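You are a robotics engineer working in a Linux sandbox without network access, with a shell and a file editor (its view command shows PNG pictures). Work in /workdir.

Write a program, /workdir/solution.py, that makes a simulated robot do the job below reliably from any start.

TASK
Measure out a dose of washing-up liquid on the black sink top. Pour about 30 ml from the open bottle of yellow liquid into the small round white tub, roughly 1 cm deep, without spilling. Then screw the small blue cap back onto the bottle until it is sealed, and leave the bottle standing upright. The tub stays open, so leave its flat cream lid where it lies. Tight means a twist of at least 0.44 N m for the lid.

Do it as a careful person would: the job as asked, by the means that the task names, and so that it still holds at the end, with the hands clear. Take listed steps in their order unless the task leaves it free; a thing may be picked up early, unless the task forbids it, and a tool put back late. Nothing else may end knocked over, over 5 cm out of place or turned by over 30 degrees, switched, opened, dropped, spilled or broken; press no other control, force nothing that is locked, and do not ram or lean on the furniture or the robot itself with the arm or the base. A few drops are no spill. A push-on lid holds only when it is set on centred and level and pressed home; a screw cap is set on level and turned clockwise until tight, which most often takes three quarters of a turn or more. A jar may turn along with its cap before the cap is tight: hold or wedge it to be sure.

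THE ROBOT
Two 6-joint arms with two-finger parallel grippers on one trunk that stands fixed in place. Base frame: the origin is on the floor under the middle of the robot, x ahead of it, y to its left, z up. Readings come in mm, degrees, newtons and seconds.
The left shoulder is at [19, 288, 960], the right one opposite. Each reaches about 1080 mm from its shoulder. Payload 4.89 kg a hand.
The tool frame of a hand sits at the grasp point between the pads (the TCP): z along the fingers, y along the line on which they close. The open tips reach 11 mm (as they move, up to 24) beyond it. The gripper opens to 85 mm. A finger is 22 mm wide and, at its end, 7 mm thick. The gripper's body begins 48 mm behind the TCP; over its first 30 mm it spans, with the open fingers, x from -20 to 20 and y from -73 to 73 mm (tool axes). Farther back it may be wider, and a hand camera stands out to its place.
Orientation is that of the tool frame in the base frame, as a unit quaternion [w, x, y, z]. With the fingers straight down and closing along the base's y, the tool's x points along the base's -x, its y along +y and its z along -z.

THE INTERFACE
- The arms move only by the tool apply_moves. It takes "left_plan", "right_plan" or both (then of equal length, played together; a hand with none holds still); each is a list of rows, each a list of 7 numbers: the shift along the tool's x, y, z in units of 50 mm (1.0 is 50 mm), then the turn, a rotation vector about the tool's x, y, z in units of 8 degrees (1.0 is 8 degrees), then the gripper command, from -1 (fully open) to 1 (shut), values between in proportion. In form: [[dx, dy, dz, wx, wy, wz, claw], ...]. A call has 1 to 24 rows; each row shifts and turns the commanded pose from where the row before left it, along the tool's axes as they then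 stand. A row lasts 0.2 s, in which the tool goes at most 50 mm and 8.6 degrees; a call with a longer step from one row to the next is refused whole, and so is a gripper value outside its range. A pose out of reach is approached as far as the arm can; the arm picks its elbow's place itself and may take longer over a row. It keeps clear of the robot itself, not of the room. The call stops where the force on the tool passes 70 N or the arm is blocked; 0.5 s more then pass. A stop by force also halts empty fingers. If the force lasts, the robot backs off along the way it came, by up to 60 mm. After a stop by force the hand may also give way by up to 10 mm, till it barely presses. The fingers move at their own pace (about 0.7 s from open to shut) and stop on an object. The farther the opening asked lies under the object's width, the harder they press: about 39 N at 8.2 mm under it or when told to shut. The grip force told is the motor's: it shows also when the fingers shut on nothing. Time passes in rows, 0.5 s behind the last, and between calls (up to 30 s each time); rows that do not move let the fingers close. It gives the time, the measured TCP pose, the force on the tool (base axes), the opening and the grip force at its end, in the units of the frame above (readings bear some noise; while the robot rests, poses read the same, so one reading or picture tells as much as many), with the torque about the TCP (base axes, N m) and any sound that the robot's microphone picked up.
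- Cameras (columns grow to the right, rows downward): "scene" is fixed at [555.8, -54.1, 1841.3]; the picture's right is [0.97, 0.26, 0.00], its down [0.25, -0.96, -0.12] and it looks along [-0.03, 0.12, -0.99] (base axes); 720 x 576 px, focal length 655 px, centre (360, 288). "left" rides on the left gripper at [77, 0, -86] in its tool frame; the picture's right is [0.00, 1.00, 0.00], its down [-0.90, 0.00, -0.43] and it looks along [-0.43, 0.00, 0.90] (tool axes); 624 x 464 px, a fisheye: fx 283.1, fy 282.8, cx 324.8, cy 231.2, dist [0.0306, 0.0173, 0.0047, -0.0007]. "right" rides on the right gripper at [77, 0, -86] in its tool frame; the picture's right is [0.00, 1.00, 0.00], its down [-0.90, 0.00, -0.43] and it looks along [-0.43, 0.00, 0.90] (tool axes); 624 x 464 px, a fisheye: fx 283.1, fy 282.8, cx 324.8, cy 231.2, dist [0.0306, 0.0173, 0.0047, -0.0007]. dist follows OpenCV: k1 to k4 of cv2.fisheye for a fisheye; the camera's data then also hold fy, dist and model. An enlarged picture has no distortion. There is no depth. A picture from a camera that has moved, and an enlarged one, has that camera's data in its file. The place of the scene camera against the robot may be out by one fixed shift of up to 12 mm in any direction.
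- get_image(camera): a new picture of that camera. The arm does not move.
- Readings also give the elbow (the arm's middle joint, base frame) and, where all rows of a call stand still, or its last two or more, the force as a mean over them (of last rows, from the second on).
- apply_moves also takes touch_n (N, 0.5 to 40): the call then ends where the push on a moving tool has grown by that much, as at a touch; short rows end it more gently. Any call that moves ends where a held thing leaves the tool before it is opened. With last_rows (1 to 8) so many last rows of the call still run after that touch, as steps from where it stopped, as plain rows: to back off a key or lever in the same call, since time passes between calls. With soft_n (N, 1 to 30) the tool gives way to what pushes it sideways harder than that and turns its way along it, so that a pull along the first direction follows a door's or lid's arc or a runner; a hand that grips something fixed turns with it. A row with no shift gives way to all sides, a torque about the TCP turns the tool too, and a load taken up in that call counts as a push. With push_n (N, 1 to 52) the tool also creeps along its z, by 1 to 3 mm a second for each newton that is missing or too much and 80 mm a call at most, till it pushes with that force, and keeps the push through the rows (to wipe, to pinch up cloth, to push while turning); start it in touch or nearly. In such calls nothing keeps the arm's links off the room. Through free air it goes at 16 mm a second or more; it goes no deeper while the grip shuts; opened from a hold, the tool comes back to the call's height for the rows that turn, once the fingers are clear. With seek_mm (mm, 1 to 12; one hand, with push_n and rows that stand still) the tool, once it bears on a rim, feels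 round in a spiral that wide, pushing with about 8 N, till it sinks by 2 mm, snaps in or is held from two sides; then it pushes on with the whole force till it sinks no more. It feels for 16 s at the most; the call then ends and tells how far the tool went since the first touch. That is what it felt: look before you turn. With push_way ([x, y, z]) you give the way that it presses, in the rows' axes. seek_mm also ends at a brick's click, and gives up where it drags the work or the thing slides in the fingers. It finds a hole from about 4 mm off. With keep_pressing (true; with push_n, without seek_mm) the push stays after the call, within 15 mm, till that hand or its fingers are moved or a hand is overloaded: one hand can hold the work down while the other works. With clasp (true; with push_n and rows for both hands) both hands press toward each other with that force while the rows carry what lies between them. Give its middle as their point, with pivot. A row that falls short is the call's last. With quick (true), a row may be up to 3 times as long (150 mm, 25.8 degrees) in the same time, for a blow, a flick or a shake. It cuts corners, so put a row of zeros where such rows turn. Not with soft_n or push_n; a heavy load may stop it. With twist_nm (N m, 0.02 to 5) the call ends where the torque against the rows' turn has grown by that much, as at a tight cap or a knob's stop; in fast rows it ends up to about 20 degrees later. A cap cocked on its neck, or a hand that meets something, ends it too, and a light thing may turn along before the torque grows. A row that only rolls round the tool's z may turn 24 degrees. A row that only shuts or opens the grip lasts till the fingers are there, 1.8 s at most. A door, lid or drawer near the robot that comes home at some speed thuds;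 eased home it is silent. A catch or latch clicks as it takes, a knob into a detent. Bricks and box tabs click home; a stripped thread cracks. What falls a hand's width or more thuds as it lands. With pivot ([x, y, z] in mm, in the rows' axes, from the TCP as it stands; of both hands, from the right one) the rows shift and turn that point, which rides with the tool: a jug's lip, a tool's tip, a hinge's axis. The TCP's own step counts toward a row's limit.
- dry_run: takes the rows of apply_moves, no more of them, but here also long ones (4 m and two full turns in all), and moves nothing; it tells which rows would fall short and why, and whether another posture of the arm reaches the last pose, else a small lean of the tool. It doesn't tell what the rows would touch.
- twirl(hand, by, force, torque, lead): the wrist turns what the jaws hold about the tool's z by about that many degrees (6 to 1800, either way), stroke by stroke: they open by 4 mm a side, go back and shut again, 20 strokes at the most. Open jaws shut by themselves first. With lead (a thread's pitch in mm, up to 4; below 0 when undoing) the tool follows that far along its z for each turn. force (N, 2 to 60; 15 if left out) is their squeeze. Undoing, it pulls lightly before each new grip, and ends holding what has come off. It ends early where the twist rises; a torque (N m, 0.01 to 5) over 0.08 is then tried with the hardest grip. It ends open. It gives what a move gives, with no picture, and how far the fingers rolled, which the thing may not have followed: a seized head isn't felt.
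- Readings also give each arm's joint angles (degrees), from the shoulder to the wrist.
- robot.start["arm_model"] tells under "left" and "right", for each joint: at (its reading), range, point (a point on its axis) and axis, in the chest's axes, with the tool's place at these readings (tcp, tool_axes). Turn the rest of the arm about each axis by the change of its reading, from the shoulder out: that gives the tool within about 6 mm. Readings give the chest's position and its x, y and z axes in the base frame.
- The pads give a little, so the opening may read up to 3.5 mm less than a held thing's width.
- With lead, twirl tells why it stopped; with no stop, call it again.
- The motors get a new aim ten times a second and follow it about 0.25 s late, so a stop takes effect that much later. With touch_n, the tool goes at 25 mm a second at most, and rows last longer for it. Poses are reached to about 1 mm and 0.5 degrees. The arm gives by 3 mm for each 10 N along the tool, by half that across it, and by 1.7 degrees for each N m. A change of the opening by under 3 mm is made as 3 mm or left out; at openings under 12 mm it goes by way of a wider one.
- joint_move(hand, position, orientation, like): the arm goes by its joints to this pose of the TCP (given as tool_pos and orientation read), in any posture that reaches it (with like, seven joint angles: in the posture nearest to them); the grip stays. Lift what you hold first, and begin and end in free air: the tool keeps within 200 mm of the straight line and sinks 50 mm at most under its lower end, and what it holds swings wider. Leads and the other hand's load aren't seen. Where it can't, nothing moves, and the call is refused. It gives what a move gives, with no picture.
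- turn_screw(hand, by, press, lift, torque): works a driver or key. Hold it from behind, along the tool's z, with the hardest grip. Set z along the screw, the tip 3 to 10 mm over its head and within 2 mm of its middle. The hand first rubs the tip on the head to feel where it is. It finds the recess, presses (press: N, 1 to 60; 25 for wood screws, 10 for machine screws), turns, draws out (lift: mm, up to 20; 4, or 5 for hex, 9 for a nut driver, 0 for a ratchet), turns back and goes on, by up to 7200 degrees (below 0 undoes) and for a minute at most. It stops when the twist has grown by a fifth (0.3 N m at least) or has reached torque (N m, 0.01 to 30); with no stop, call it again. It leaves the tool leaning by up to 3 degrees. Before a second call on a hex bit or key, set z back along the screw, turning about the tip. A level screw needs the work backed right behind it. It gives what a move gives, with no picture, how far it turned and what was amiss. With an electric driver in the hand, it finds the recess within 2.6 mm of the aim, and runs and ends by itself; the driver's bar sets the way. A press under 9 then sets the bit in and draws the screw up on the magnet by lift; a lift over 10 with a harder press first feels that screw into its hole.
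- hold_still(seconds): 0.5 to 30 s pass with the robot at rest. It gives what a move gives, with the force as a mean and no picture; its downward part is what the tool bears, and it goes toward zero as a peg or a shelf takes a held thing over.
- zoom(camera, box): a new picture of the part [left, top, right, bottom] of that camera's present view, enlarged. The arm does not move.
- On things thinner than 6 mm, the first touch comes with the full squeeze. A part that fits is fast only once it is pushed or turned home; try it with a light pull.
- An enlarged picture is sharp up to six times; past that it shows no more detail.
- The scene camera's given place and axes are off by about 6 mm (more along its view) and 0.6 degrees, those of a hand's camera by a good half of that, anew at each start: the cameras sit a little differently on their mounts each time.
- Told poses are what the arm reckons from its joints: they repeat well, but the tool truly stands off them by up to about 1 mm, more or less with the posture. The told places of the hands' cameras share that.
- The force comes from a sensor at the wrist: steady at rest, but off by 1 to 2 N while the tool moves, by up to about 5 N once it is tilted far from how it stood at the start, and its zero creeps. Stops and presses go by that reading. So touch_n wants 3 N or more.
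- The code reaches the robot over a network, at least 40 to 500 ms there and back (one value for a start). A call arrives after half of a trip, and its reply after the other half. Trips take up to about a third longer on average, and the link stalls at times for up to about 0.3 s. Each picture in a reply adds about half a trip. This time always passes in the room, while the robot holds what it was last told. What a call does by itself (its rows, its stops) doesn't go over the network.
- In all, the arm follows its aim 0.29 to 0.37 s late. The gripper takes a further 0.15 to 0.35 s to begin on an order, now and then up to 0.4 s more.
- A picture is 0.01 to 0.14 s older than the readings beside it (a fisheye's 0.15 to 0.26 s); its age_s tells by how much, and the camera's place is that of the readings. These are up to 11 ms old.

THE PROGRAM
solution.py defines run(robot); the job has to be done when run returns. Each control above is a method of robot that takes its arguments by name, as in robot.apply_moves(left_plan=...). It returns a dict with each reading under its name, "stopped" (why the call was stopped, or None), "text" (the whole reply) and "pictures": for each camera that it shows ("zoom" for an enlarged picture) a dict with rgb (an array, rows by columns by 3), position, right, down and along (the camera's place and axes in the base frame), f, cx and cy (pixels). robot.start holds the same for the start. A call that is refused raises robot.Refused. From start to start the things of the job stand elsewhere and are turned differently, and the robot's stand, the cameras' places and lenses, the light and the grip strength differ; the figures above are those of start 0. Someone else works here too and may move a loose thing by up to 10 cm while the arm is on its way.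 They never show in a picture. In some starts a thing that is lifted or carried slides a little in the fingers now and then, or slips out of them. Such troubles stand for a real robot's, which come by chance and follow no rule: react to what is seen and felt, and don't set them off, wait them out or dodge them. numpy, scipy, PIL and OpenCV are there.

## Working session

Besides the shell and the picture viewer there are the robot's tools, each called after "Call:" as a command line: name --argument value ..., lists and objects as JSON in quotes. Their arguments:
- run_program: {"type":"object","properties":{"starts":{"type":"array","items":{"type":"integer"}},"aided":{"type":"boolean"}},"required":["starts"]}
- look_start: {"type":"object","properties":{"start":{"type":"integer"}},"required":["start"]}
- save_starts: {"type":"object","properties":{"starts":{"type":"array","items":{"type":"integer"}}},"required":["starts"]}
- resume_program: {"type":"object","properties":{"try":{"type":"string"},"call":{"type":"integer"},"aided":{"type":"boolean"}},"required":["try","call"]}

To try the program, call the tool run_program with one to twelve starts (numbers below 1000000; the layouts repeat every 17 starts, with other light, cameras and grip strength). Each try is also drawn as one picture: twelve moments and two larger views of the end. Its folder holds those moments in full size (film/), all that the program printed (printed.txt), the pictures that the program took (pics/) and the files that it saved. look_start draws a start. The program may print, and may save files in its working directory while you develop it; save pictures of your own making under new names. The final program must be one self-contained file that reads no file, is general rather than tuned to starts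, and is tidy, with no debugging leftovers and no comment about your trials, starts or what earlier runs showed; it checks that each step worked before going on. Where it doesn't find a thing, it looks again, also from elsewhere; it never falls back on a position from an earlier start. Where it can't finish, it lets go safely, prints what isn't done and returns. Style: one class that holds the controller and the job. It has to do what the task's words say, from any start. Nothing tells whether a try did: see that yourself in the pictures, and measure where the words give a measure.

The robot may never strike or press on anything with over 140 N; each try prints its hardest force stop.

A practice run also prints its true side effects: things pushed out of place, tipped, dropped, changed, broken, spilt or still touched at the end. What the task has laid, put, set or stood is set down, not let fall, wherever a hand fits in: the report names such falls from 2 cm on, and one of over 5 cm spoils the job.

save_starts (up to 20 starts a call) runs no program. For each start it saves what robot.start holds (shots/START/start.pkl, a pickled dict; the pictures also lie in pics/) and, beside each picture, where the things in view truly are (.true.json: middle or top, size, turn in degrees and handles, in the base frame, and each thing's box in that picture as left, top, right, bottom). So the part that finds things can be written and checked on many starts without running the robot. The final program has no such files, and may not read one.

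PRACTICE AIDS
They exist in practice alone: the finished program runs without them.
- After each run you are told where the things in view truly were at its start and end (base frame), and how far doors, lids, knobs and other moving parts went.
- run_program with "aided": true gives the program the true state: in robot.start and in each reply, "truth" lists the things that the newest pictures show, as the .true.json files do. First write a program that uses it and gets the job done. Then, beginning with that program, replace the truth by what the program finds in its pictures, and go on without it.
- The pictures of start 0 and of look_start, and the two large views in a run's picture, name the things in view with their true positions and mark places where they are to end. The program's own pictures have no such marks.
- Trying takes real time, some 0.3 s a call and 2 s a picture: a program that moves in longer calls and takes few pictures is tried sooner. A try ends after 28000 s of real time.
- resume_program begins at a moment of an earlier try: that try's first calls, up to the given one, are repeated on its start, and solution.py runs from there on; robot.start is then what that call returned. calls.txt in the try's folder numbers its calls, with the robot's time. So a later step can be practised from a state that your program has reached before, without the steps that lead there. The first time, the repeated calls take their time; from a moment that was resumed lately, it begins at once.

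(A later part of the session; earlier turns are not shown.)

```bash
cd /workdir/dev; sed -n 1,420p main.py
```

```text
"""Pour a dose of washing-up liquid into the tub, then screw the cap onto the bottle.

The right hand holds the bottle from the side; the left hand looks about and works the cap.
Lengths are in mm, angles in degrees and volumes in ml. A pose is (position, rotation matrix).
"""
from itertools import islice, product

import cv2
import numpy as np
from scipy.optimize import brentq, least_squares
from scipy.spatial.transform import Rotation

UP = np.array([0.0, 0.0, 1.0])
TOP = 830.0

# Round things, as (place along the axis, radius).
RING = [(-1.0, 15.7), (1.0, 15.7)]
CAP = [(-8.0, 15.7), (6.5, 15.7), (7.5, 15.2), (8.0, 14.2)]
BORE = [(0.0, 28.0), (130.0, 28.0), (140.0, 26.6), (152.0, 24.0), (189.0, 12.2), (208.0, 12.2)]
RING_HEIGHT, BOTTLE_HEIGHT = 191.0, 208.0
# Sides of an outline, as angles from its upper side; the glossy top mirrors a thing along its lower side.
ALL_ROUND, UPPER_SIDE = range(0, 360, 10), range(-80, 81, 5)
# The loose things as upright cylinders (radius, height).
BULK = {"tub": [(39, 27)], "lid": [(43, 10)], "cap": [(18, 32)], "bottle": [(29, 165), (15, 208)]}

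GRASP = np.array([86.0, 0.0, -6.0])     # the neck ring in the right hand's tool frame
CARRY = 20.0                            # the bottle's foot over the top while it is carried
TRANSIT = 1115.0                        # a height at which a hand passes over the bottle
OPEN, CAP_OPENING = 85.0, 52.0
TIP = 23.5                              # the finger tips beyond the TCP when they hold the cap
MARGIN = 15.0
ON_RIM, SEATED, TIGHT = 25.0, 16.0, 12.5    # the cap's middle over the neck ring
PITCH, TORQUE = 3.0, 0.6                # the torque is in N m; the cap seals from 0.44 on
DOSE, FLOW = 30.0, 1.6                  # the flow is that of a thin stream, in ml a second
TUB_AREA = 3.55                         # ml for each mm of depth

# The furniture as boxes with rounded upright edges (low corner, high corner, rounding),
# measured from the front left corner of the black top.
FURNITURE = [
    (210, 0, 0, 600, 600, 1200, 0),         # side panel and appliance niche
    (515, -1500, 0, 600, 0, 1200, 0),       # back wall
    (405, -1500, 0, 600, 0, 170, 0),        # soap and sponge tray
    (370, -570, 0, 600, -360, 470, 0),      # body of the tap
    (255, -570, 260, 600, -430, 400, 0),    # spout
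    (210, -1500, 720, 600, 0, 1200, 0),     # shelf
    (74, 266, 0, 74, 266, 150, 58),         # utensil pot
    (74, 266, 170, 74, 266, 268, 92),       # utensils
]
SINK = (201, -900, -200, 279, -499, 0, 110)
# The hand as balls (x, y, z, radius) in its tool frame, without the fingers.
HAND = [(0, 45, -63, 28), (0, -45, -63, 28), (0, 0, -105, 42), (78, 0, -96, 30),
        (-30, 0, -95, 24), (0, 0, -170, 42), (0, 0, -242, 55)]
# Poses of the left hand (place, yaw, lean) from which its camera overlooks the top.
VIEWS = [((500, 20, 1235), 0, 20), ((510, 170, 1220), -25, 12), ((520, -70, 1230), 20, 15),
         ((580, 60, 1300), 0, 0), ((480, 290, 1260), 0, 10)]
# Attitudes of the left hand at the cap, the most convenient first.
YAWS = (0, -30, 30, -60, 60, -90, 90, -120, 120, -150, 150, -180)
LEANS = (0, 15, -15, 30, -30, -50)
LEFT_PARK, RIGHT_PARK = np.array([400.0, 300.0, 1230.0]), np.array([400.0, -250.0, 1200.0])


class DoseAndCap:
    """The controller of both arms and the job."""

    def __init__(self, robot):
        self.robot = robot
        self.state = robot.start
        self.opening = {"left": OPEN, "right": OPEN}
        self.arms, self.mounts = {}, {}
        chest, axes = np.array(robot.start["chest position"]), np.array(robot.start["chest axes"])
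        for hand in self.opening:
            model, picture = robot.start["arm_model"][hand], robot.start["pictures"][hand]
            self.arms[hand] = {
                "at": np.array(model["at"]), "range": np.array(model["range"]),
                "points": np.array(model["point"]) @ axes + chest,
                "axes": np.array(model["axis"]) @ axes,
                "tcp": np.array(model["tcp"]) @ axes + chest,
                "tool": (np.array(model["tool_axes"]) @ axes).T}
            place, turn = self.pose(hand)
            self.mounts[hand] = dict(picture, position=turn.T @ (picture["position"] - place),
                                     **{key: turn.T @ picture[key] for key in ("right", "down", "along")})
        self.camera_error = {"left": np.zeros(3), "right": np.zeros(3)}
        self.corner = None      # front left corner of the black top
        self.places = {}        # foot points of the things on the top
        self.held = None        # the bottle's neck ring in the right hand's tool frame
        self.ring = None        # the standing bottle's neck ring, as the left hand finds it

    # ------------------------------------------------------------------ geometry

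    @staticmethod
    def spin(axis, degrees):
        return cv2.Rodrigues(np.asarray(axis, float) * np.radians(degrees))[0]

    @staticmethod
    def bearing(degrees):
        return np.array([np.cos(np.radians(degrees)), np.sin(np.radians(degrees)), 0.0])

    def downward(self, yaw=0.0, lean=0.0):
        """Fingers down, facing yaw; a positive lean tips them forward and the camera low."""
        return self.spin(UP, yaw) @ self.spin([0, 1, 0], -lean) @ np.diag([-1.0, 1.0, -1.0])

    def sideways(self, heading, roll=0.0):
        """Fingers level along heading, camera on top, rolled to the right."""
        return np.column_stack([UP, self.bearing(heading - 90), self.bearing(heading)]) @ self.spin(UP, roll)

    def between(self, start, end, step, turn, long_way=False):
        """Evenly spaced poses after start, up to and including end; the roll may go the long way round."""
        change = Rotation.from_matrix(start[1].T @ end[1])
        _, _, z, w = change.as_quat()
        roll = 2.0 * np.degrees(np.arctan2(z, w) if w >= 0.0 else np.arctan2(-z, -w))
        roll -= np.copysign(360.0, roll) * long_way
        swing = (change * Rotation.from_rotvec(-roll * UP, degrees=True)).as_rotvec(degrees=True)
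        shift = end[0] - start[0]
        count = int(np.ceil(max(np.linalg.norm(shift) / step, np.linalg.norm([*swing, roll]) / turn, 1)))
        return [(start[0] + shift * part, start[1] @ self.spin(swing, part) @ self.spin(UP, roll * part))
                for part in np.arange(1, count + 1) / count]

    @staticmethod
    def level_grid(origin, xs, ys, height):
        xs, ys = np.meshgrid(xs, ys, indexing="ij")
        return origin + np.stack([xs, ys, np.full(xs.shape, height)], axis=-1)

    @staticmethod
    def round_body(origin, profile, axis=UP):
        """Points on the circles of a round thing."""
        across = np.cross(axis, [0.36, 0.8, 0.48])
        across /= np.linalg.norm(across)
        angles = np.linspace(0, 2 * np.pi, 72, endpoint=False)
        circle = np.outer(np.cos(angles), across) + np.outer(np.sin(angles), np.cross(axis, across))
        return np.vstack([origin + along * axis + radius * circle for along, radius in profile])

    # ------------------------------------------------------------------ motion

    def pose(self, hand):
        w, x, y, z = self.state[hand + "_orientation"]
        return np.array(self.state[hand + "_tool_pos"]), Rotation.from_quat([x, y, z, w]).as_matrix()

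    def plan(self, hand, poses):
        """The rows that lead from the present pose through these."""
        rows, (place, axes) = [], self.pose(hand)
        for next_place, next_axes in poses:
            twist = Rotation.from_matrix(axes.T @ next_axes).as_rotvec(degrees=True)
            rows.append(np.r_[axes.T @ (next_place - place) / 50.0, twist / 8.0, 1.0 - 2.0 * self.opening[hand] / OPEN])
            place, axes = next_place, next_axes
        return {hand + "_plan": np.array(rows).tolist()}

    def reaches(self, hand, path):
        return "fall short" not in self.robot.dry_run(**self.plan(hand, path[:24]))["text"]

    def attempt(self, hand, path, step=35.0, turn=7.0, **options):
        """Move through the poses and come to rest; gives the reason for a stop, if any."""
        poses = [self.pose(hand)]
        for pose in path:
            poses += self.between(poses[-1], pose, step, turn)
        poses = poses[1:] + poses[-1:]
        for first in range(0, len(poses), 24):
            self.state = self.robot.apply_moves(**self.plan(hand, poses[first:first + 24]), **options)
            if self.state["stopped"]:
                break
        return self.state["stopped"]

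    def wait(self, seconds):
        self.state = self.robot.hold_still(seconds=seconds)

    def move(self, hand, path, **options):
        stopped = self.attempt(hand, path, **options)
        if stopped:
            raise RuntimeError(f"the {hand} hand was stopped: {stopped}")
        if np.linalg.norm(self.pose(hand)[0] - path[-1][0]) > 8.0:
            raise RuntimeError(f"the {hand} hand did not reach its place")

    def grip(self, hand, opening):
        """Drive the fingers to an opening; gives the width at which they end."""
        self.opening[hand] = opening
        self.attempt(hand, [self.pose(hand)])
        return self.state[hand + "_grip_width"]

    def shifted(self, hand, shift):
        place, axes = self.pose(hand)
        return place + shift, axes

    # ------------------------------------------------------------------ clearance

    def chain(self, hand, angles):
        """The points and axes of the joints and the tool's pose at these joint angles."""
        arm = self.arms[hand]
        turn, shift, points, axes = np.eye(3), np.zeros(3), [], []
        for point, axis, angle in zip(arm["points"], arm["axes"], angles - arm["at"]):
            points.append(turn @ point + shift)
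            axes.append(turn @ axis)
            joint = self.spin(axis, angle)
            shift, turn = shift + turn @ (point - joint @ point), turn @ joint
        return np.array(points), np.array(axes), turn @ arm["tcp"] + shift, turn @ arm["tool"]

    def posture(self, hand, pose, angles):
        """Joint angles near the given ones that reach the pose, or None."""
        low, high = self.arms[hand]["range"].T
        for _ in range(12):
            points, axes, place, turn = self.chain(hand, angles)
            error = np.r_[pose[0] - place, 200.0 * cv2.Rodrigues(pose[1] @ turn.T)[0].ravel()]
            if np.linalg.norm(error) < 1.0:
                usable = np.all((angles >= low) & (angles <= high)) and 12.0 < abs(angles[5]) < 150.0
                return angles if usable else None
            jacobian = np.vstack([np.cross(axes, place - points).T, 200.0 * axes.T])
            angles = angles + np.degrees(
                jacobian.T @ np.linalg.solve(jacobian @ jacobian.T + 100.0 * np.eye(6), error))
        return None

    def balls(self, hand, angles, opening):
        """Balls that cover the arm; the last column marks those that must stay off the top."""
        points, _, place, turn = self.chain(hand, angles)
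        tool = [(*ball, 1) for ball in HAND]
        for side in (1, -1):
            tool += [(0, side * (opening / 2 + 10), -25, 16, 0), (0, side * (opening / 2 + 2), 6, 11, 0)]
        if hand == "right" and self.held is not None:
            tool += [(*(self.held - [drop, 0, 0]), radius, 0)
                     for drop, radius in ((0, 17), (55, 29), (110, 29), (160, 29))]
        tool = np.array(tool, float)
        tool[:, :3] = tool[:, :3] @ turn.T + place
        links = [points[3] + (points[4] - points[3]) * part for part in np.linspace(0, 1, 6)]
        links += [points[4] + (points[5] - points[4]) * part for part in (-0.2, 0.5, 1.0)]
        return np.vstack([tool, [(*point, 48, 1) for point in links]])

    def sweep(self, hand, path, opening):
        """The balls of the arm at each step of a path, or None if it cannot follow it."""
        angles, pose, swept = np.array(self.state[hand + "_joint angles"]), self.pose(hand), []
        for goal in path:
            for pose in self.between(pose, goal, 50.0, 20.0):
                angles = self.posture(hand, pose, angles)
                if angles is None:
                    return None
                swept.append(self.balls(hand, angles, opening))
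        return np.array(swept)

    def arm_now(self, hand):
        return self.balls(hand, np.array(self.state[hand + "_joint angles"]), self.state[hand + "_grip_width"])

    @staticmethod
    def gap_between(balls, others):
        apart = np.linalg.norm(balls[:, None, :3] - others[None, :, :3], axis=2)
        return (apart - balls[:, None, 3] - others[None, :, 3]).min(initial=np.inf)

    def boxes(self, fixed, things):
        """Fixed boxes and the named loose things, in the base frame."""
        boxes = [np.array(box) + [*self.corner, *self.corner, 0] for box in fixed]
        boxes += [[*self.places[name], *(self.places[name] + height * UP), radius]
                  for name in things if name in self.places for radius, height in BULK[name]]
        return np.array(boxes)

    @staticmethod
    def distances(points, boxes):
        """From each point to the nearest box."""
        outside = np.maximum(np.maximum(boxes[:, :3] - points[:, None], points[:, None] - boxes[:, 3:6]), 0.0)
        level = np.maximum(np.hypot(outside[..., 0], outside[..., 1]) - boxes[:, 6], 0.0)
        return np.hypot(level, outside[..., 2]).min(axis=1)

    def clearance(self, hand, path, opening=None, things=("tub", "lid", "bottle")):
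        """The least gap along a path to the room, the things and the other arm."""
        balls = self.sweep(hand, path, self.opening[hand] if opening is None else opening)
        if balls is None:
            return -np.inf
        balls = np.vstack(balls)
        gap = (balls[:, 2] - balls[:, 3] - TOP)[balls[:, 4] > 0].min()
        if self.corner is not None:
            gap = min(gap, (self.distances(balls[:, :3], self.boxes(FURNITURE, things)) - balls[:, 3]).min())
        gap = min(gap, self.gap_between(balls, self.arm_now("left" if hand == "right" else "right")))
        return gap if gap < 0.0 or self.reaches(hand, path) else -np.inf

    def footing(self, spots):
        """How far the bottle's foot is, at these spots, from other things, the sink and the edge."""
        spots = np.atleast_2d(spots)
        gaps = self.distances(spots, self.boxes(FURNITURE + [SINK], ("tub", "lid", "cap")))
        return np.minimum(gaps, spots[:, 0] - self.corner[0]) - 29.0

    @staticmethod
    def choose(options, gap_of):
        """The first option with room to spare, else the roomiest that fits at all, else None."""
        best, best_gap = None, 0.0
        for option in options:
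            gap = gap_of(option)
            if gap >= MARGIN:
                return option
            if gap > best_gap:
                best, best_gap = option, gap
        return best

    # ------------------------------------------------------------------ pictures

    @staticmethod
    def project(picture, points):
        offsets = np.asarray(points) - picture["position"]
        x, y, z = (offsets @ picture[key] for key in ("right", "down", "along"))
        if picture.get("model") == "fisheye":
            radius = np.hypot(x, y) + 1e-9
            angle = np.arctan2(radius, z)
            scale = angle * np.polyval([*picture["dist"][::-1], 1.0], angle ** 2) / radius
        else:
            scale = 1.0 / z
        return np.stack([picture["cx"] + picture["f"] * x * scale,
                         picture["cy"] + picture.get("fy", picture["f"]) * y * scale], axis=-1)

    @staticmethod
    def rays(picture, pixels):
        flat = (np.asarray(pixels, float) - [picture["cx"], picture["cy"]]) / [
            picture["f"], picture.get("fy", picture["f"])]
        radius = np.linalg.norm(flat, axis=1) + 1e-9
        angle = np.arctan(radius)
        if picture.get("model") == "fisheye":
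            angles = np.linspace(0.0, 1.5, 600)
            angle = np.interp(radius, angles * np.polyval([*picture["dist"][::-1], 1.0], angles ** 2), angles)
        local = np.column_stack([flat * (np.sin(angle) / radius)[:, None], np.cos(angle)])
        return local @ np.array([picture["right"], picture["down"], picture["along"]])

    def corrected(self, hand, picture):
        return dict(picture, position=picture["position"] + self.pose(hand)[1] @ self.camera_error[hand])

    def look(self, hand):
        return self.corrected(hand, self.robot.get_image(camera=hand)["pictures"][hand])

    def look_closely(self, hand, point, radius):
        """An enlarged picture of what lies within radius of the point, or None if out of view."""
        place, turn = self.pose(hand)
        camera = self.mounts[hand]
        point = turn.T @ (point - place) - self.camera_error[hand]
        middle, size = self.project(camera, point), camera["rgb"].shape[1::-1]
        if np.any(middle < 0) or np.any(middle > size):
            return None
        half = camera["f"] * radius / np.linalg.norm(point - camera["position"])
        box = np.r_[np.maximum(middle - half, 0), np.minimum(middle + half, size)]
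        reply = self.robot.zoom(camera=hand, box=[int(value) for value in box])
        return self.corrected(hand, reply["pictures"]["zoom"])

    def sample(self, picture, points):
        """The colours that the picture shows at a two-dimensional array of points."""
        pixels = self.project(picture, points).astype(np.float32)
        return cv2.remap(picture["rgb"].astype(np.float32), pixels, None, cv2.INTER_LINEAR,
                         borderMode=cv2.BORDER_REPLICATE)

    @staticmethod
    def channels(picture):
        return cv2.split(cv2.GaussianBlur(picture["rgb"].astype(np.float32), (0, 0), 0.7))

    def cap_coloured(self, picture):
        red, green, blue = self.channels(picture)
        return ((np.minimum(green, blue) - red > 0.33 * np.maximum(green, blue) + 5)
                & (blue < 1.55 * green + 4) & (green < 1.3 * blue + 4))

    def yellow(self, picture):
        red, green, blue = self.channels(picture)
        return ((np.minimum(red, green) - blue > 0.42 * np.maximum(red, green) + 6)
                & (red < 1.2 * green) & (green < 1.25 * red))

    def outlines(self, picture, mask, join=5):
        """The rays round each patch of the mask, largest first."""
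        mask = cv2.morphologyEx(mask.astype(np.uint8), cv2.MORPH_CLOSE, np.ones((join, join), np.uint8))
        hulls = [cv2.convexHull(contour) for contour in
                 cv2.findContours(mask, cv2.RETR_EXTERNAL, cv2.CHAIN_APPROX_SIMPLE)[0]]
        hulls = sorted((hull for hull in hulls if cv2.contourArea(hull) > 40), key=cv2.contourArea, reverse=True)
        return [self.rays(picture, hull[:, 0]) for hull in hulls[:6]]

    @staticmethod
    def fit(picture, outline, body, guess, sides=ALL_ROUND):
        """Fit the points body(numbers) to these sides of an outline; gives the numbers and the misfit in mm."""
        ahead = outline.mean(axis=0)
        ahead /= np.linalg.norm(ahead)
        across = np.cross(ahead, UP + 0.05 * picture["down"])
        across /= np.linalg.norm(across)
        angles = np.radians(sides)
        ways = np.outer(np.sin(angles), across) + np.outer(np.cos(angles), np.cross(across, ahead))
        seen = (outline @ ways.T / (outline @ ahead)[:, None]).max(axis=0) + 0.5 / picture["f"]

        def gaps(numbers):
            points = body(numbers) - picture["position"]
            depths = points @ ahead
            return ((points @ ways.T / depths[:, None]).max(axis=0) - seen) * depths.mean()

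        result = least_squares(gaps, guess, loss="soft_l1", f_scale=0.4, max_nfev=40)
        return result.x, np.abs(result.fun).mean()

    def fit_standing(self, picture, outline, profile, height, sides=ALL_ROUND):
        """Fit an upright round thing whose origin is at this height; gives origin and misfit."""
        ray = outline.mean(axis=0)
        reach = (height - picture["position"][2]) / ray[2]
        if not 40.0 < reach < 1000.0:
            return None, np.inf
        guess = (picture["position"] + ray * reach)[:2]
        spot, misfit = self.fit(picture, outline, lambda xy: self.round_body(np.r_[xy, height], profile), guess, sides)
        return np.r_[spot, height], misfit

    def fit_near(self, picture, profile, guess, axis=UP):
        """The middle of a cap-coloured thing near the guess, from its place and size in the picture."""
        if picture is None:
            return None
        fits = [self.fit(picture, outline, lambda place: self.round_body(place, profile, axis), guess)
                for outline in self.outlines(picture, self.cap_coloured(picture), 15)]
        fits = [(misfit, place) for place, misfit in fits if misfit < 2.0 and np.linalg.norm(place - guess) < 40.0]
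        return min(fits, key=lambda entry: entry[0])[1] if fits else None

    # ------------------------------------------------------------------ finding things

    def find_corner(self, picture):
        """The corner where the black top meets the white top and the front edge, or None."""
        xs, ys = np.arange(380.0, 660.0, 2.0), np.arange(-200.0, 340.0, 2.0)
        light = np.log(self.sample(picture, self.level_grid(0.0, xs, ys, TOP)).mean(axis=2) + 8.0)
        rise = np.clip(light[xs > 500, 6:] - light[xs > 500, :-6], 0.0, 1.5).mean(axis=0) * (ys[3:-3] > 100)
        side = ys[3 + np.argmax(rise)]
        across = np.median(light[:, (ys < side - 10) & (ys > side - 300)], axis=1)
        lighter = np.flatnonzero((across > np.median(across[xs > 580]) + 0.6) & (xs < 580))
        if rise.max() < 0.5 or len(lighter) == 0:
            return None
        return np.array([xs[lighter[-1]], side, TOP])

    def on_top(self, place, reach=0.0):
        x, y, _ = place - self.corner
        return 0.0 < x < 420.0 and -560.0 < y < reach

    def find_bottle(self, picture):
        """The foot of the standing bottle, from its neck ring and the liquid under it, or None."""
        liquid, found = dict(picture, rgb=self.yellow(picture)), []
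        for outline in self.outlines(picture, self.cap_coloured(picture), 7):
```

```bash
cd /workdir/dev; sed -n 420,800p main.py
```

```text
        for outline in self.outlines(picture, self.cap_coloured(picture), 7):
            ring, misfit = self.fit_standing(picture, outline, RING, TOP + RING_HEIGHT)
            if misfit < 6.0 and self.on_top(ring, 120.0):
                foot = ring - RING_HEIGHT * UP
                if self.sample(liquid, foot + np.outer([5, 15, 25, 115, 120, 125], UP)[None]).mean() > 0.3:
                    found.append((misfit, foot))
        return min(found, key=lambda entry: entry[0])[1] if found else None

    def find_cap(self, picture):
        """The foot of the loose cap, however it lies, or None."""
        found = []
        for outline in self.outlines(picture, self.cap_coloured(picture), 5):
            middle, misfit = self.fit_standing(picture, outline, CAP, TOP + 8.0)
            if misfit < 4.5 and self.on_top(middle, 330.0):
                found.append((misfit, middle - 8.0 * UP))
        return min(found, key=lambda entry: entry[0])[1] if found else None

    def find_discs(self, picture):
        """The tub and its lid, where seen: the tub is hollow, the lid flat and cream-coloured."""
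        def yellowness(colours):
            return np.median((colours[..., 0] - colours[..., 2]) / (colours.mean(axis=-1) + 1.0))

        def around(radius):
            return np.array([np.roll(light, np.round(self.bearing(angle)[:2] * radius / 3).astype(int), (0, 1))
                             for angle in range(0, 360, 20)])

        white = yellowness(self.sample(picture, self.level_grid(self.corner, range(20, 180, 5), range(20, 150, 5), 0)))
        grid = self.level_grid(self.corner, np.arange(-60, 460, 3), np.arange(-620, 60, 3), 20)
        colours = self.sample(picture, grid)
        light = np.log(colours.mean(axis=2) + 12.0)
        score = cv2.blur(np.quantile(around(30.0) - around(56.0), 0.3, axis=0), (3, 3))
        found = {}
        for _ in range(5):
            if score.max() < 0.5:
                break
            middle = grid[np.unravel_index(np.argmax(score), score.shape)]
            away = np.linalg.norm(grid - middle, axis=2)
            score[away < 60] = 0.0
            foot = self.find_rim(picture, middle - 20 * UP, 16) if self.on_top(middle) else None
            if foot is not None:
                cream = yellowness(colours[away < 30]) - white
                hollow = np.percentile(light[away < 40], 85) - np.median(light[away < 18])
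                if hollow > 0.06 and hollow > cream:
                    found.setdefault("tub", foot)
                elif 0.08 < cream < 0.5:
                    ray = foot + 27.0 * UP - picture["position"]
                    found.setdefault("lid", foot + np.r_[-17.0 * ray[:2] / ray[2], 0.0])
        return found

    def find_rim(self, picture, guess, reach):
        """The foot of the tub within reach of the guess, from the far half of its rim, or None."""
        span = np.arange(-reach - 45, reach + 46)
        light = np.log(self.sample(picture, self.level_grid(guess, span, span, 27)).mean(axis=2) + 12.0)
        x, y = np.mgrid[-45:46, -45:46]
        radius, away = np.hypot(x, y), (guess - picture["position"])[:2]
        far = x * away[0] + y * away[1] > -0.3 * radius * np.linalg.norm(away)
        inside, outside = far & (radius > 36) & (radius <= 39), far & (radius > 39) & (radius <= 42)
        pattern = inside / inside.sum() - outside / outside.sum()
        score = cv2.matchTemplate(light, pattern.astype(np.float32), cv2.TM_CCORR)
        shift = np.array(np.unravel_index(np.argmax(score), score.shape)) - reach
        return guess + [*shift, 0] if score.max() > 0.4 and np.abs(shift).max() < reach else None

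    def overhead(self, hand):
        """The hand's present pose, raised to where it passes over everything."""
        place, axes = self.pose(hand)
        return np.r_[place[:2], max(place[2], TRANSIT)], axes

    def rolled(self, path, goal):
        """The left hand's path continued to the goal, rolling the way round that the wrist allows."""
        short, long = (path + self.between(path[-1], goal, np.inf, 100.0, way) for way in (False, True))
        return long if self.sweep("left", short, OPEN) is None else short

    def way_to(self, pose):
        """A path of the left hand: straight to a pose that is near and turned alike, else over everything."""
        place, axes = self.pose("left")
        if np.linalg.norm((pose[0] - place)[:2]) < 70.0 and np.trace(axes.T @ pose[1]) > 2.98:
            return [pose]
        return self.rolled([self.overhead("left")], (np.r_[pose[0][:2], max(pose[0][2], TRANSIT)], pose[1])) + [pose]

    def go_left(self, poses):
        """Take the left hand to the first of these poses that has room; tells whether one had."""
        path = self.choose(map(self.way_to, poses), lambda path: self.clearance("left", path))
        if path is not None:
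            self.move("left", path)
        return path is not None

    def survey(self, *needed):
        """Look over the top from one view after another; tells whether the needed things were seen."""
        missing = set(needed)
        for place, yaw, lean in VIEWS:
            if not self.go_left([(np.array(place, float), self.downward(yaw, lean))]):
                continue
            picture = self.look("left")
            if self.corner is None:
                self.corner = self.find_corner(picture)
            if self.corner is None:
                continue
            found = dict(self.find_discs(picture), cap=self.find_cap(picture), bottle=self.find_bottle(picture))
            if self.held is not None:
                del found["bottle"]
            found = {name: place for name, place in found.items() if place is not None}
            self.places.update(found)
            missing -= set(found)
            if not missing:
                return True
        return False

    def park_left(self):
        self.move("left", self.way_to((LEFT_PARK, self.downward())))

    # ------------------------------------------------------------------ the bottle

    def heading(self):
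        ahead = self.pose("right")[1][:, 2]
        return np.degrees(np.arctan2(ahead[1], ahead[0]))

    def neck(self):
        """The middle of the held bottle's neck ring."""
        place, axes = self.pose("right")
        return place + axes @ self.held

    def bottle_pose(self, spot, heading, lift=0.0, held=None):
        """The right hand's pose that has the bottle upright with its foot over the spot."""
        axes = self.sideways(heading)
        return np.r_[spot[:2], TOP + RING_HEIGHT + lift] - axes @ (self.held if held is None else held), axes

    def before_bottle(self, heading, back, lift):
        return self.bottle_pose(self.places["bottle"] - back * self.bearing(heading), heading, lift, GRASP)

    def ready_right(self):
        """Turn the right hand from fingers down to the level posture, wrist up, in free air."""
        x, y, z, w = Rotation.from_matrix(self.sideways(30.0)).as_quat()
        self.state = self.robot.joint_move(hand="right", position=[480.0, -200.0, 1150.0],
                                           orientation=[w, x, y, z], like=[-10, -25, 0, 130, 15, -50, 0])
        if self.state["stopped"]:
            raise RuntimeError(f"the right hand was stopped: {self.state['stopped']}")

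    def sight_bottle(self, aside):
        """Measure the free bottle with the right camera; tells whether it is no farther aside than so."""
        ring = self.places["bottle"] + RING_HEIGHT * UP
        seen = self.fit_near(self.look_closely("right", ring, 50.0), RING, ring)
        if seen is None or abs(seen[2] - ring[2]) > 18.0:
            return False
        self.places["bottle"] = np.r_[seen[:2], TOP]
        return abs((seen - ring) @ self.bearing(self.heading() + 90.0)) < aside

    def take_bottle(self):
        """Come at the bottle from the side, looking again on the way, and grip it."""
        def approach(heading):
            return [self.overhead("right"), self.before_bottle(heading, 120.0, 170.0),
                    self.before_bottle(heading, 120.0, 50.0), self.before_bottle(heading, 70.0, 0.0),
                    self.before_bottle(heading, 0.0, 0.0)]

        for _ in range(4):
            heading = self.choose((30, 40, 20, 50, 10, 60, 0, 70, -15), lambda heading: self.clearance(
                "right", approach(heading), things=("tub", "lid")))
            if heading is None:
                raise RuntimeError("there is no room to take the bottle")
            self.move("right", approach(heading)[:3])
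            if self.sight_bottle(30.0):
                self.move("right", approach(heading)[3:4], step=25.0)
                if self.sight_bottle(30.0):
                    self.move("right", approach(heading)[3:], step=15.0)
                    if self.close_on_bottle():
                        return
            self.find_bottle_again()
        raise RuntimeError("the bottle could not be gripped")

    def find_bottle_again(self):
        self.draw_back()
        self.attempt("right", [self.overhead("right")], step=20.0)
        if not self.survey("bottle"):
            raise RuntimeError("the bottle is not seen standing on the top")
        self.park_left()

    def draw_back(self):
        """Open the right hand and draw it back from the bottle."""
        self.grip("right", OPEN)
        self.held = None
        self.attempt("right", [self.shifted("right", -70.0 * self.bearing(self.heading()))], step=20.0)

    def close_on_bottle(self):
        """Centre the open hand on the standing bottle and shut it; tells whether it holds."""
        if not self.sight_bottle(15.0):
            return False
        self.move("right", [self.before_bottle(self.heading(), 0.0, 0.0)], step=10.0)
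        self.held = GRASP
        if not 50.0 < self.grip("right", 0.0) < 62.0 or not self.measure_hold():
            return False
        # The jaws centre the standing bottle, which shows how far off the camera's place is.
        error = np.array([TOP + RING_HEIGHT - self.neck()[2], -self.held[1], 0.0])
        self.camera_error["right"] += error
        self.held = self.held + error
        del self.places["bottle"]
        return True

    def measure_hold(self):
        """See where the bottle now sits in the fingers; tells whether it is still there."""
        place, axes = self.pose("right")
        guess = self.neck() - 15.0 * axes[:, 0]
        ring = self.fit_near(self.look_closely("right", guess, 42.0), RING, guess, axes[:, 0])
        if ring is None or self.state["right_grip_width"] < 30.0:
            return False
        self.held = axes.T @ (ring - place)
        return True

    def slid(self):
        return self.held[0] < GRASP[0] - 10.0 or abs(self.held[2] - GRASP[2]) > 9.0

    def set_down(self):
        """Lower the upright bottle until it stands."""
        depth = self.neck()[2] - TOP - RING_HEIGHT
        if depth > 1.5:
            self.attempt("right", [self.shifted("right", -(depth + 3.0) * UP)], step=4.0, touch_n=5.0)

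    def regrip(self):
        """Stand the bottle where it is and take a fresh, straight hold of it."""
        self.set_down()
        self.places["bottle"] = np.r_[self.neck()[:2], TOP]
        self.grip("right", 78.0)
        self.held = None
        if not self.close_on_bottle():
            self.find_bottle_again()
            self.take_bottle()

    def route(self, start, goal):
        """Spots from start to goal, straight or by one corner, that keep the bottle's foot clear."""
        def line(a, b, step):
            count = int(np.linalg.norm(b - a) // step) + 1
            return a + np.outer(np.arange(1, count + 1) / count, b - a)

        def cost(corners):
            legs = list(zip([start] + corners, corners))
            crowding = np.maximum(20.0 - self.footing(np.vstack([line(a, b, 8.0) for a, b in legs])), 0.0)
            return sum(np.linalg.norm(b - a) + 20.0 for a, b in legs) + (crowding ** 2).sum()

        detours = self.level_grid(self.corner, range(50, 380, 30), range(-400, -30, 30), 0).reshape(-1, 3)
        corners = min([[goal]] + [[detour, goal] for detour in detours], key=cost)
        return np.vstack([line(a, b, 90.0) for a, b in zip([start] + corners, corners)])

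    def carry_path(self, goal, heading):
        start = np.r_[self.neck()[:2], TOP]
        spots = np.vstack([start, self.route(start, goal)])
        lift = CARRY if self.footing(spots).min() > -10.0 else CARRY + 25.0
        return [self.bottle_pose(spot, turn, lift)
                for spot, turn in zip(spots, np.linspace(self.heading(), heading, len(spots)))]

    def carry(self, goal, heading):
        """Bring the bottle over a spot in short, low legs, with a fresh hold whenever it slides."""
        for _ in range(5):
            for pose in self.carry_path(goal, heading):
                stopped = self.attempt("right", [pose], step=15.0, turn=4.0)
                if not self.measure_hold() or stopped or self.slid():
                    self.regrip()
                    break
            else:
                return
        raise RuntimeError("the bottle does not stay in the fingers")

    def spots_near(self, x, y):
        """Spots on the black top over which the left hand can stand upright, the nearest first."""
        spots = self.level_grid(self.corner, range(85, 176, 20), range(y - 60, y + 61, 20), 0).reshape(-1, 3)
        return spots[np.argsort(np.linalg.norm(spots - self.corner - [x, y, 0], axis=1))]

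    def stand_bottle(self, keep_free=np.empty((0, 4))):
        """Stand the bottle where its cap can be turned, out of the way of these balls, and hold it."""
        def gap(option):
            spot, heading = option
            final = self.sweep("right", [self.bottle_pose(spot, heading)], 58.0)
            if final is None or self.gap_between(final[-1], keep_free) < 0.0:
                return -np.inf
            return self.clearance("right", self.carry_path(spot, heading), 58.0, ())

        spots = self.spots_near(160, -220)
        option = self.choose(product(spots[self.footing(spots) > 25.0], (40, 20, 60, 0)), gap)
        if option is None:
            raise RuntimeError("there is no room to stand the bottle")
        self.carry(*option)
        self.regrip()

    # ------------------------------------------------------------------ the dose

    def pour_pose(self, heading, tilt):
        """The hand's pose at a tilt to the right: first about the foot, then about the lip."""
        axes = self.sideways(heading, tilt)
        lip = self.held + [BOTTLE_HEIGHT - RING_HEIGHT, 13.0, 0.0]
        sine, cosine = np.sin(np.radians(tilt)), np.cos(np.radians(tilt))
        height = max(CARRY + BOTTLE_HEIGHT * cosine + 16.0 * sine, 18.0 + 58.0 * sine + (lip[0] + 20.0) * cosine)
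        aside = 2.0 + max(150.0 - BOTTLE_HEIGHT * sine - 13.0 * cosine, 0.0)
        return self.places["tub"] + aside * self.bearing(heading + 90.0) + height * UP - axes @ lip, axes

    def pour_spot(self, heading):
        return self.places["tub"] + 152.0 * self.bearing(heading + 90.0)

    def pour_heading(self):
        """A heading with room for the arm, and if possible with the bottle's foot over bare top."""
        def bare(heading):
            foot = self.pour_spot(heading) + np.outer([0.0, 30.0, 60.0], self.bearing(heading + 90.0))
            gaps = np.minimum(self.footing(foot), 15.0)
            return gaps[0] + 0.2 * gaps[1:].sum() - 0.15 * abs(heading - 20.0)

        def gap(heading):
            path = self.carry_path(self.pour_spot(heading), heading)
            path += [self.pour_pose(heading, tilt) for tilt in (20.0, 40.0, 60.0, 75.0, 88.0)]
            return self.clearance("right", path, 58.0, ())

        heading = self.choose(sorted(range(-40, 71, 10), key=bare, reverse=True), gap)
        if heading is None:
            raise RuntimeError("there is no room to pour")
        return heading

    def tilt_to(self, heading, tilts, turn=5.0):
        self.move("right", [self.pour_pose(heading, tilt) for tilt in tilts], step=20.0, turn=turn)

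    def far_wall(self, picture, foot, heights, radii, angles):
        """Points on a round wall, by height and by angle from the side that is farthest from the camera."""
        away = foot - picture["position"]
        arc = np.array([self.bearing(np.degrees(np.arctan2(away[1], away[0])) + angle) for angle in angles])
        return foot + np.outer(heights, UP)[:, None] + radii[:, None, None] * arc

    def find_level(self, picture, foot):
        """The height of the liquid in the upright bottle, or None."""
        heights = np.arange(60.0, 195.0, 0.25)
        wall = self.far_wall(picture, foot, heights, np.interp(heights, *zip(*BORE)), range(-40, 41, 4))
        wet = self.sample(dict(picture, rgb=self.yellow(picture)), wall).mean(axis=1)
        fall = np.convolve(wet, np.r_[np.full(16, -1 / 16), 0.0, np.full(32, 1 / 32)], "valid")
        return heights[32 + np.argmax(fall)] if fall.max() > 0.6 else None

    def find_dose(self, picture, foot):
        """How much lies in the tub, from how far under the rim the liquid meets the far wall."""
        heights = np.arange(0.0, 36.0, 0.2)
        colours = self.sample(picture, self.far_wall(picture, foot, heights, 33.0 + 0.15 * heights, range(0, 51, 5)))
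        light = np.log(colours.mean(axis=2) + 10.0)
        rims = heights[118 + np.argmax(light[115:-6] - light[121:], axis=0)]
        hue = (colours[..., 2] - colours[..., 0]) / (colours[..., 2] + colours[..., 0] + 10.0)
        wet = np.abs(hue - np.median(hue[(heights > 22.0) & (heights < 26.0)], axis=0)) > 0.1
        return TUB_AREA * np.median(0.2 * wet[heights < 24.0].sum(axis=0) + 26.7 - rims)

    def measure_volume(self):
        """How much the upright bottle holds."""
        for _ in range(4):
            picture = self.look_closely("right", self.neck() - 50.0 * UP, 45.0)
            level = self.find_level(picture, self.neck() - RING_HEIGHT * UP)
            if level is not None:
                return np.pi * np.mean(np.interp(np.linspace(0.0, level, 400), *zip(*BORE)) ** 2) * level / 1000.0
            self.wait(2.0)
        raise RuntimeError("the liquid in the bottle is not seen")

    @staticmethod
    def head(volume, tilt):
        """How high the liquid's surface stands over the lip at this tilt."""
        heights = np.arange(0.5, BOTTLE_HEIGHT)
        radii = np.interp(heights, *zip(*BORE))
        sine, cosine = np.sin(np.radians(tilt)), np.cos(np.radians(tilt))

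        def excess(head):
            depths = np.clip((((BOTTLE_HEIGHT - heights) * cosine + head) / sine - BORE[-1][1]) / radii, -1.0, 1.0)
            return (radii ** 2 * (np.arccos(-depths) + depths * np.sqrt(1.0 - depths ** 2))).sum() / 1000.0 - volume

        return brentq(excess, -250.0, 100.0)

    def tilt_for(self, volume, head):
        return brentq(lambda tilt: self.head(volume, tilt) - head, 5.0, 100.0)

    def watch(self):
        """Check the hold and the tub's place; gives what lies in the tub, or None if either is amiss."""
        if not self.measure_hold() or self.slid():
            return None
        picture = self.look("right")
        tub = self.find_rim(picture, self.places["tub"], 32)
        if tub is None:
            return None
        self.places["tub"] = tub
        return self.find_dose(picture, tub)

    def aim(self, tilt):
        """Bring the lip over the tub at a tilt at which nothing runs; gives the heading and the dose so far."""
        for _ in range(4):
            heading = self.pour_heading()
            self.carry(self.pour_spot(heading), heading)
            self.tilt_to(heading, (0.0, 20.0, 40.0, tilt))
```

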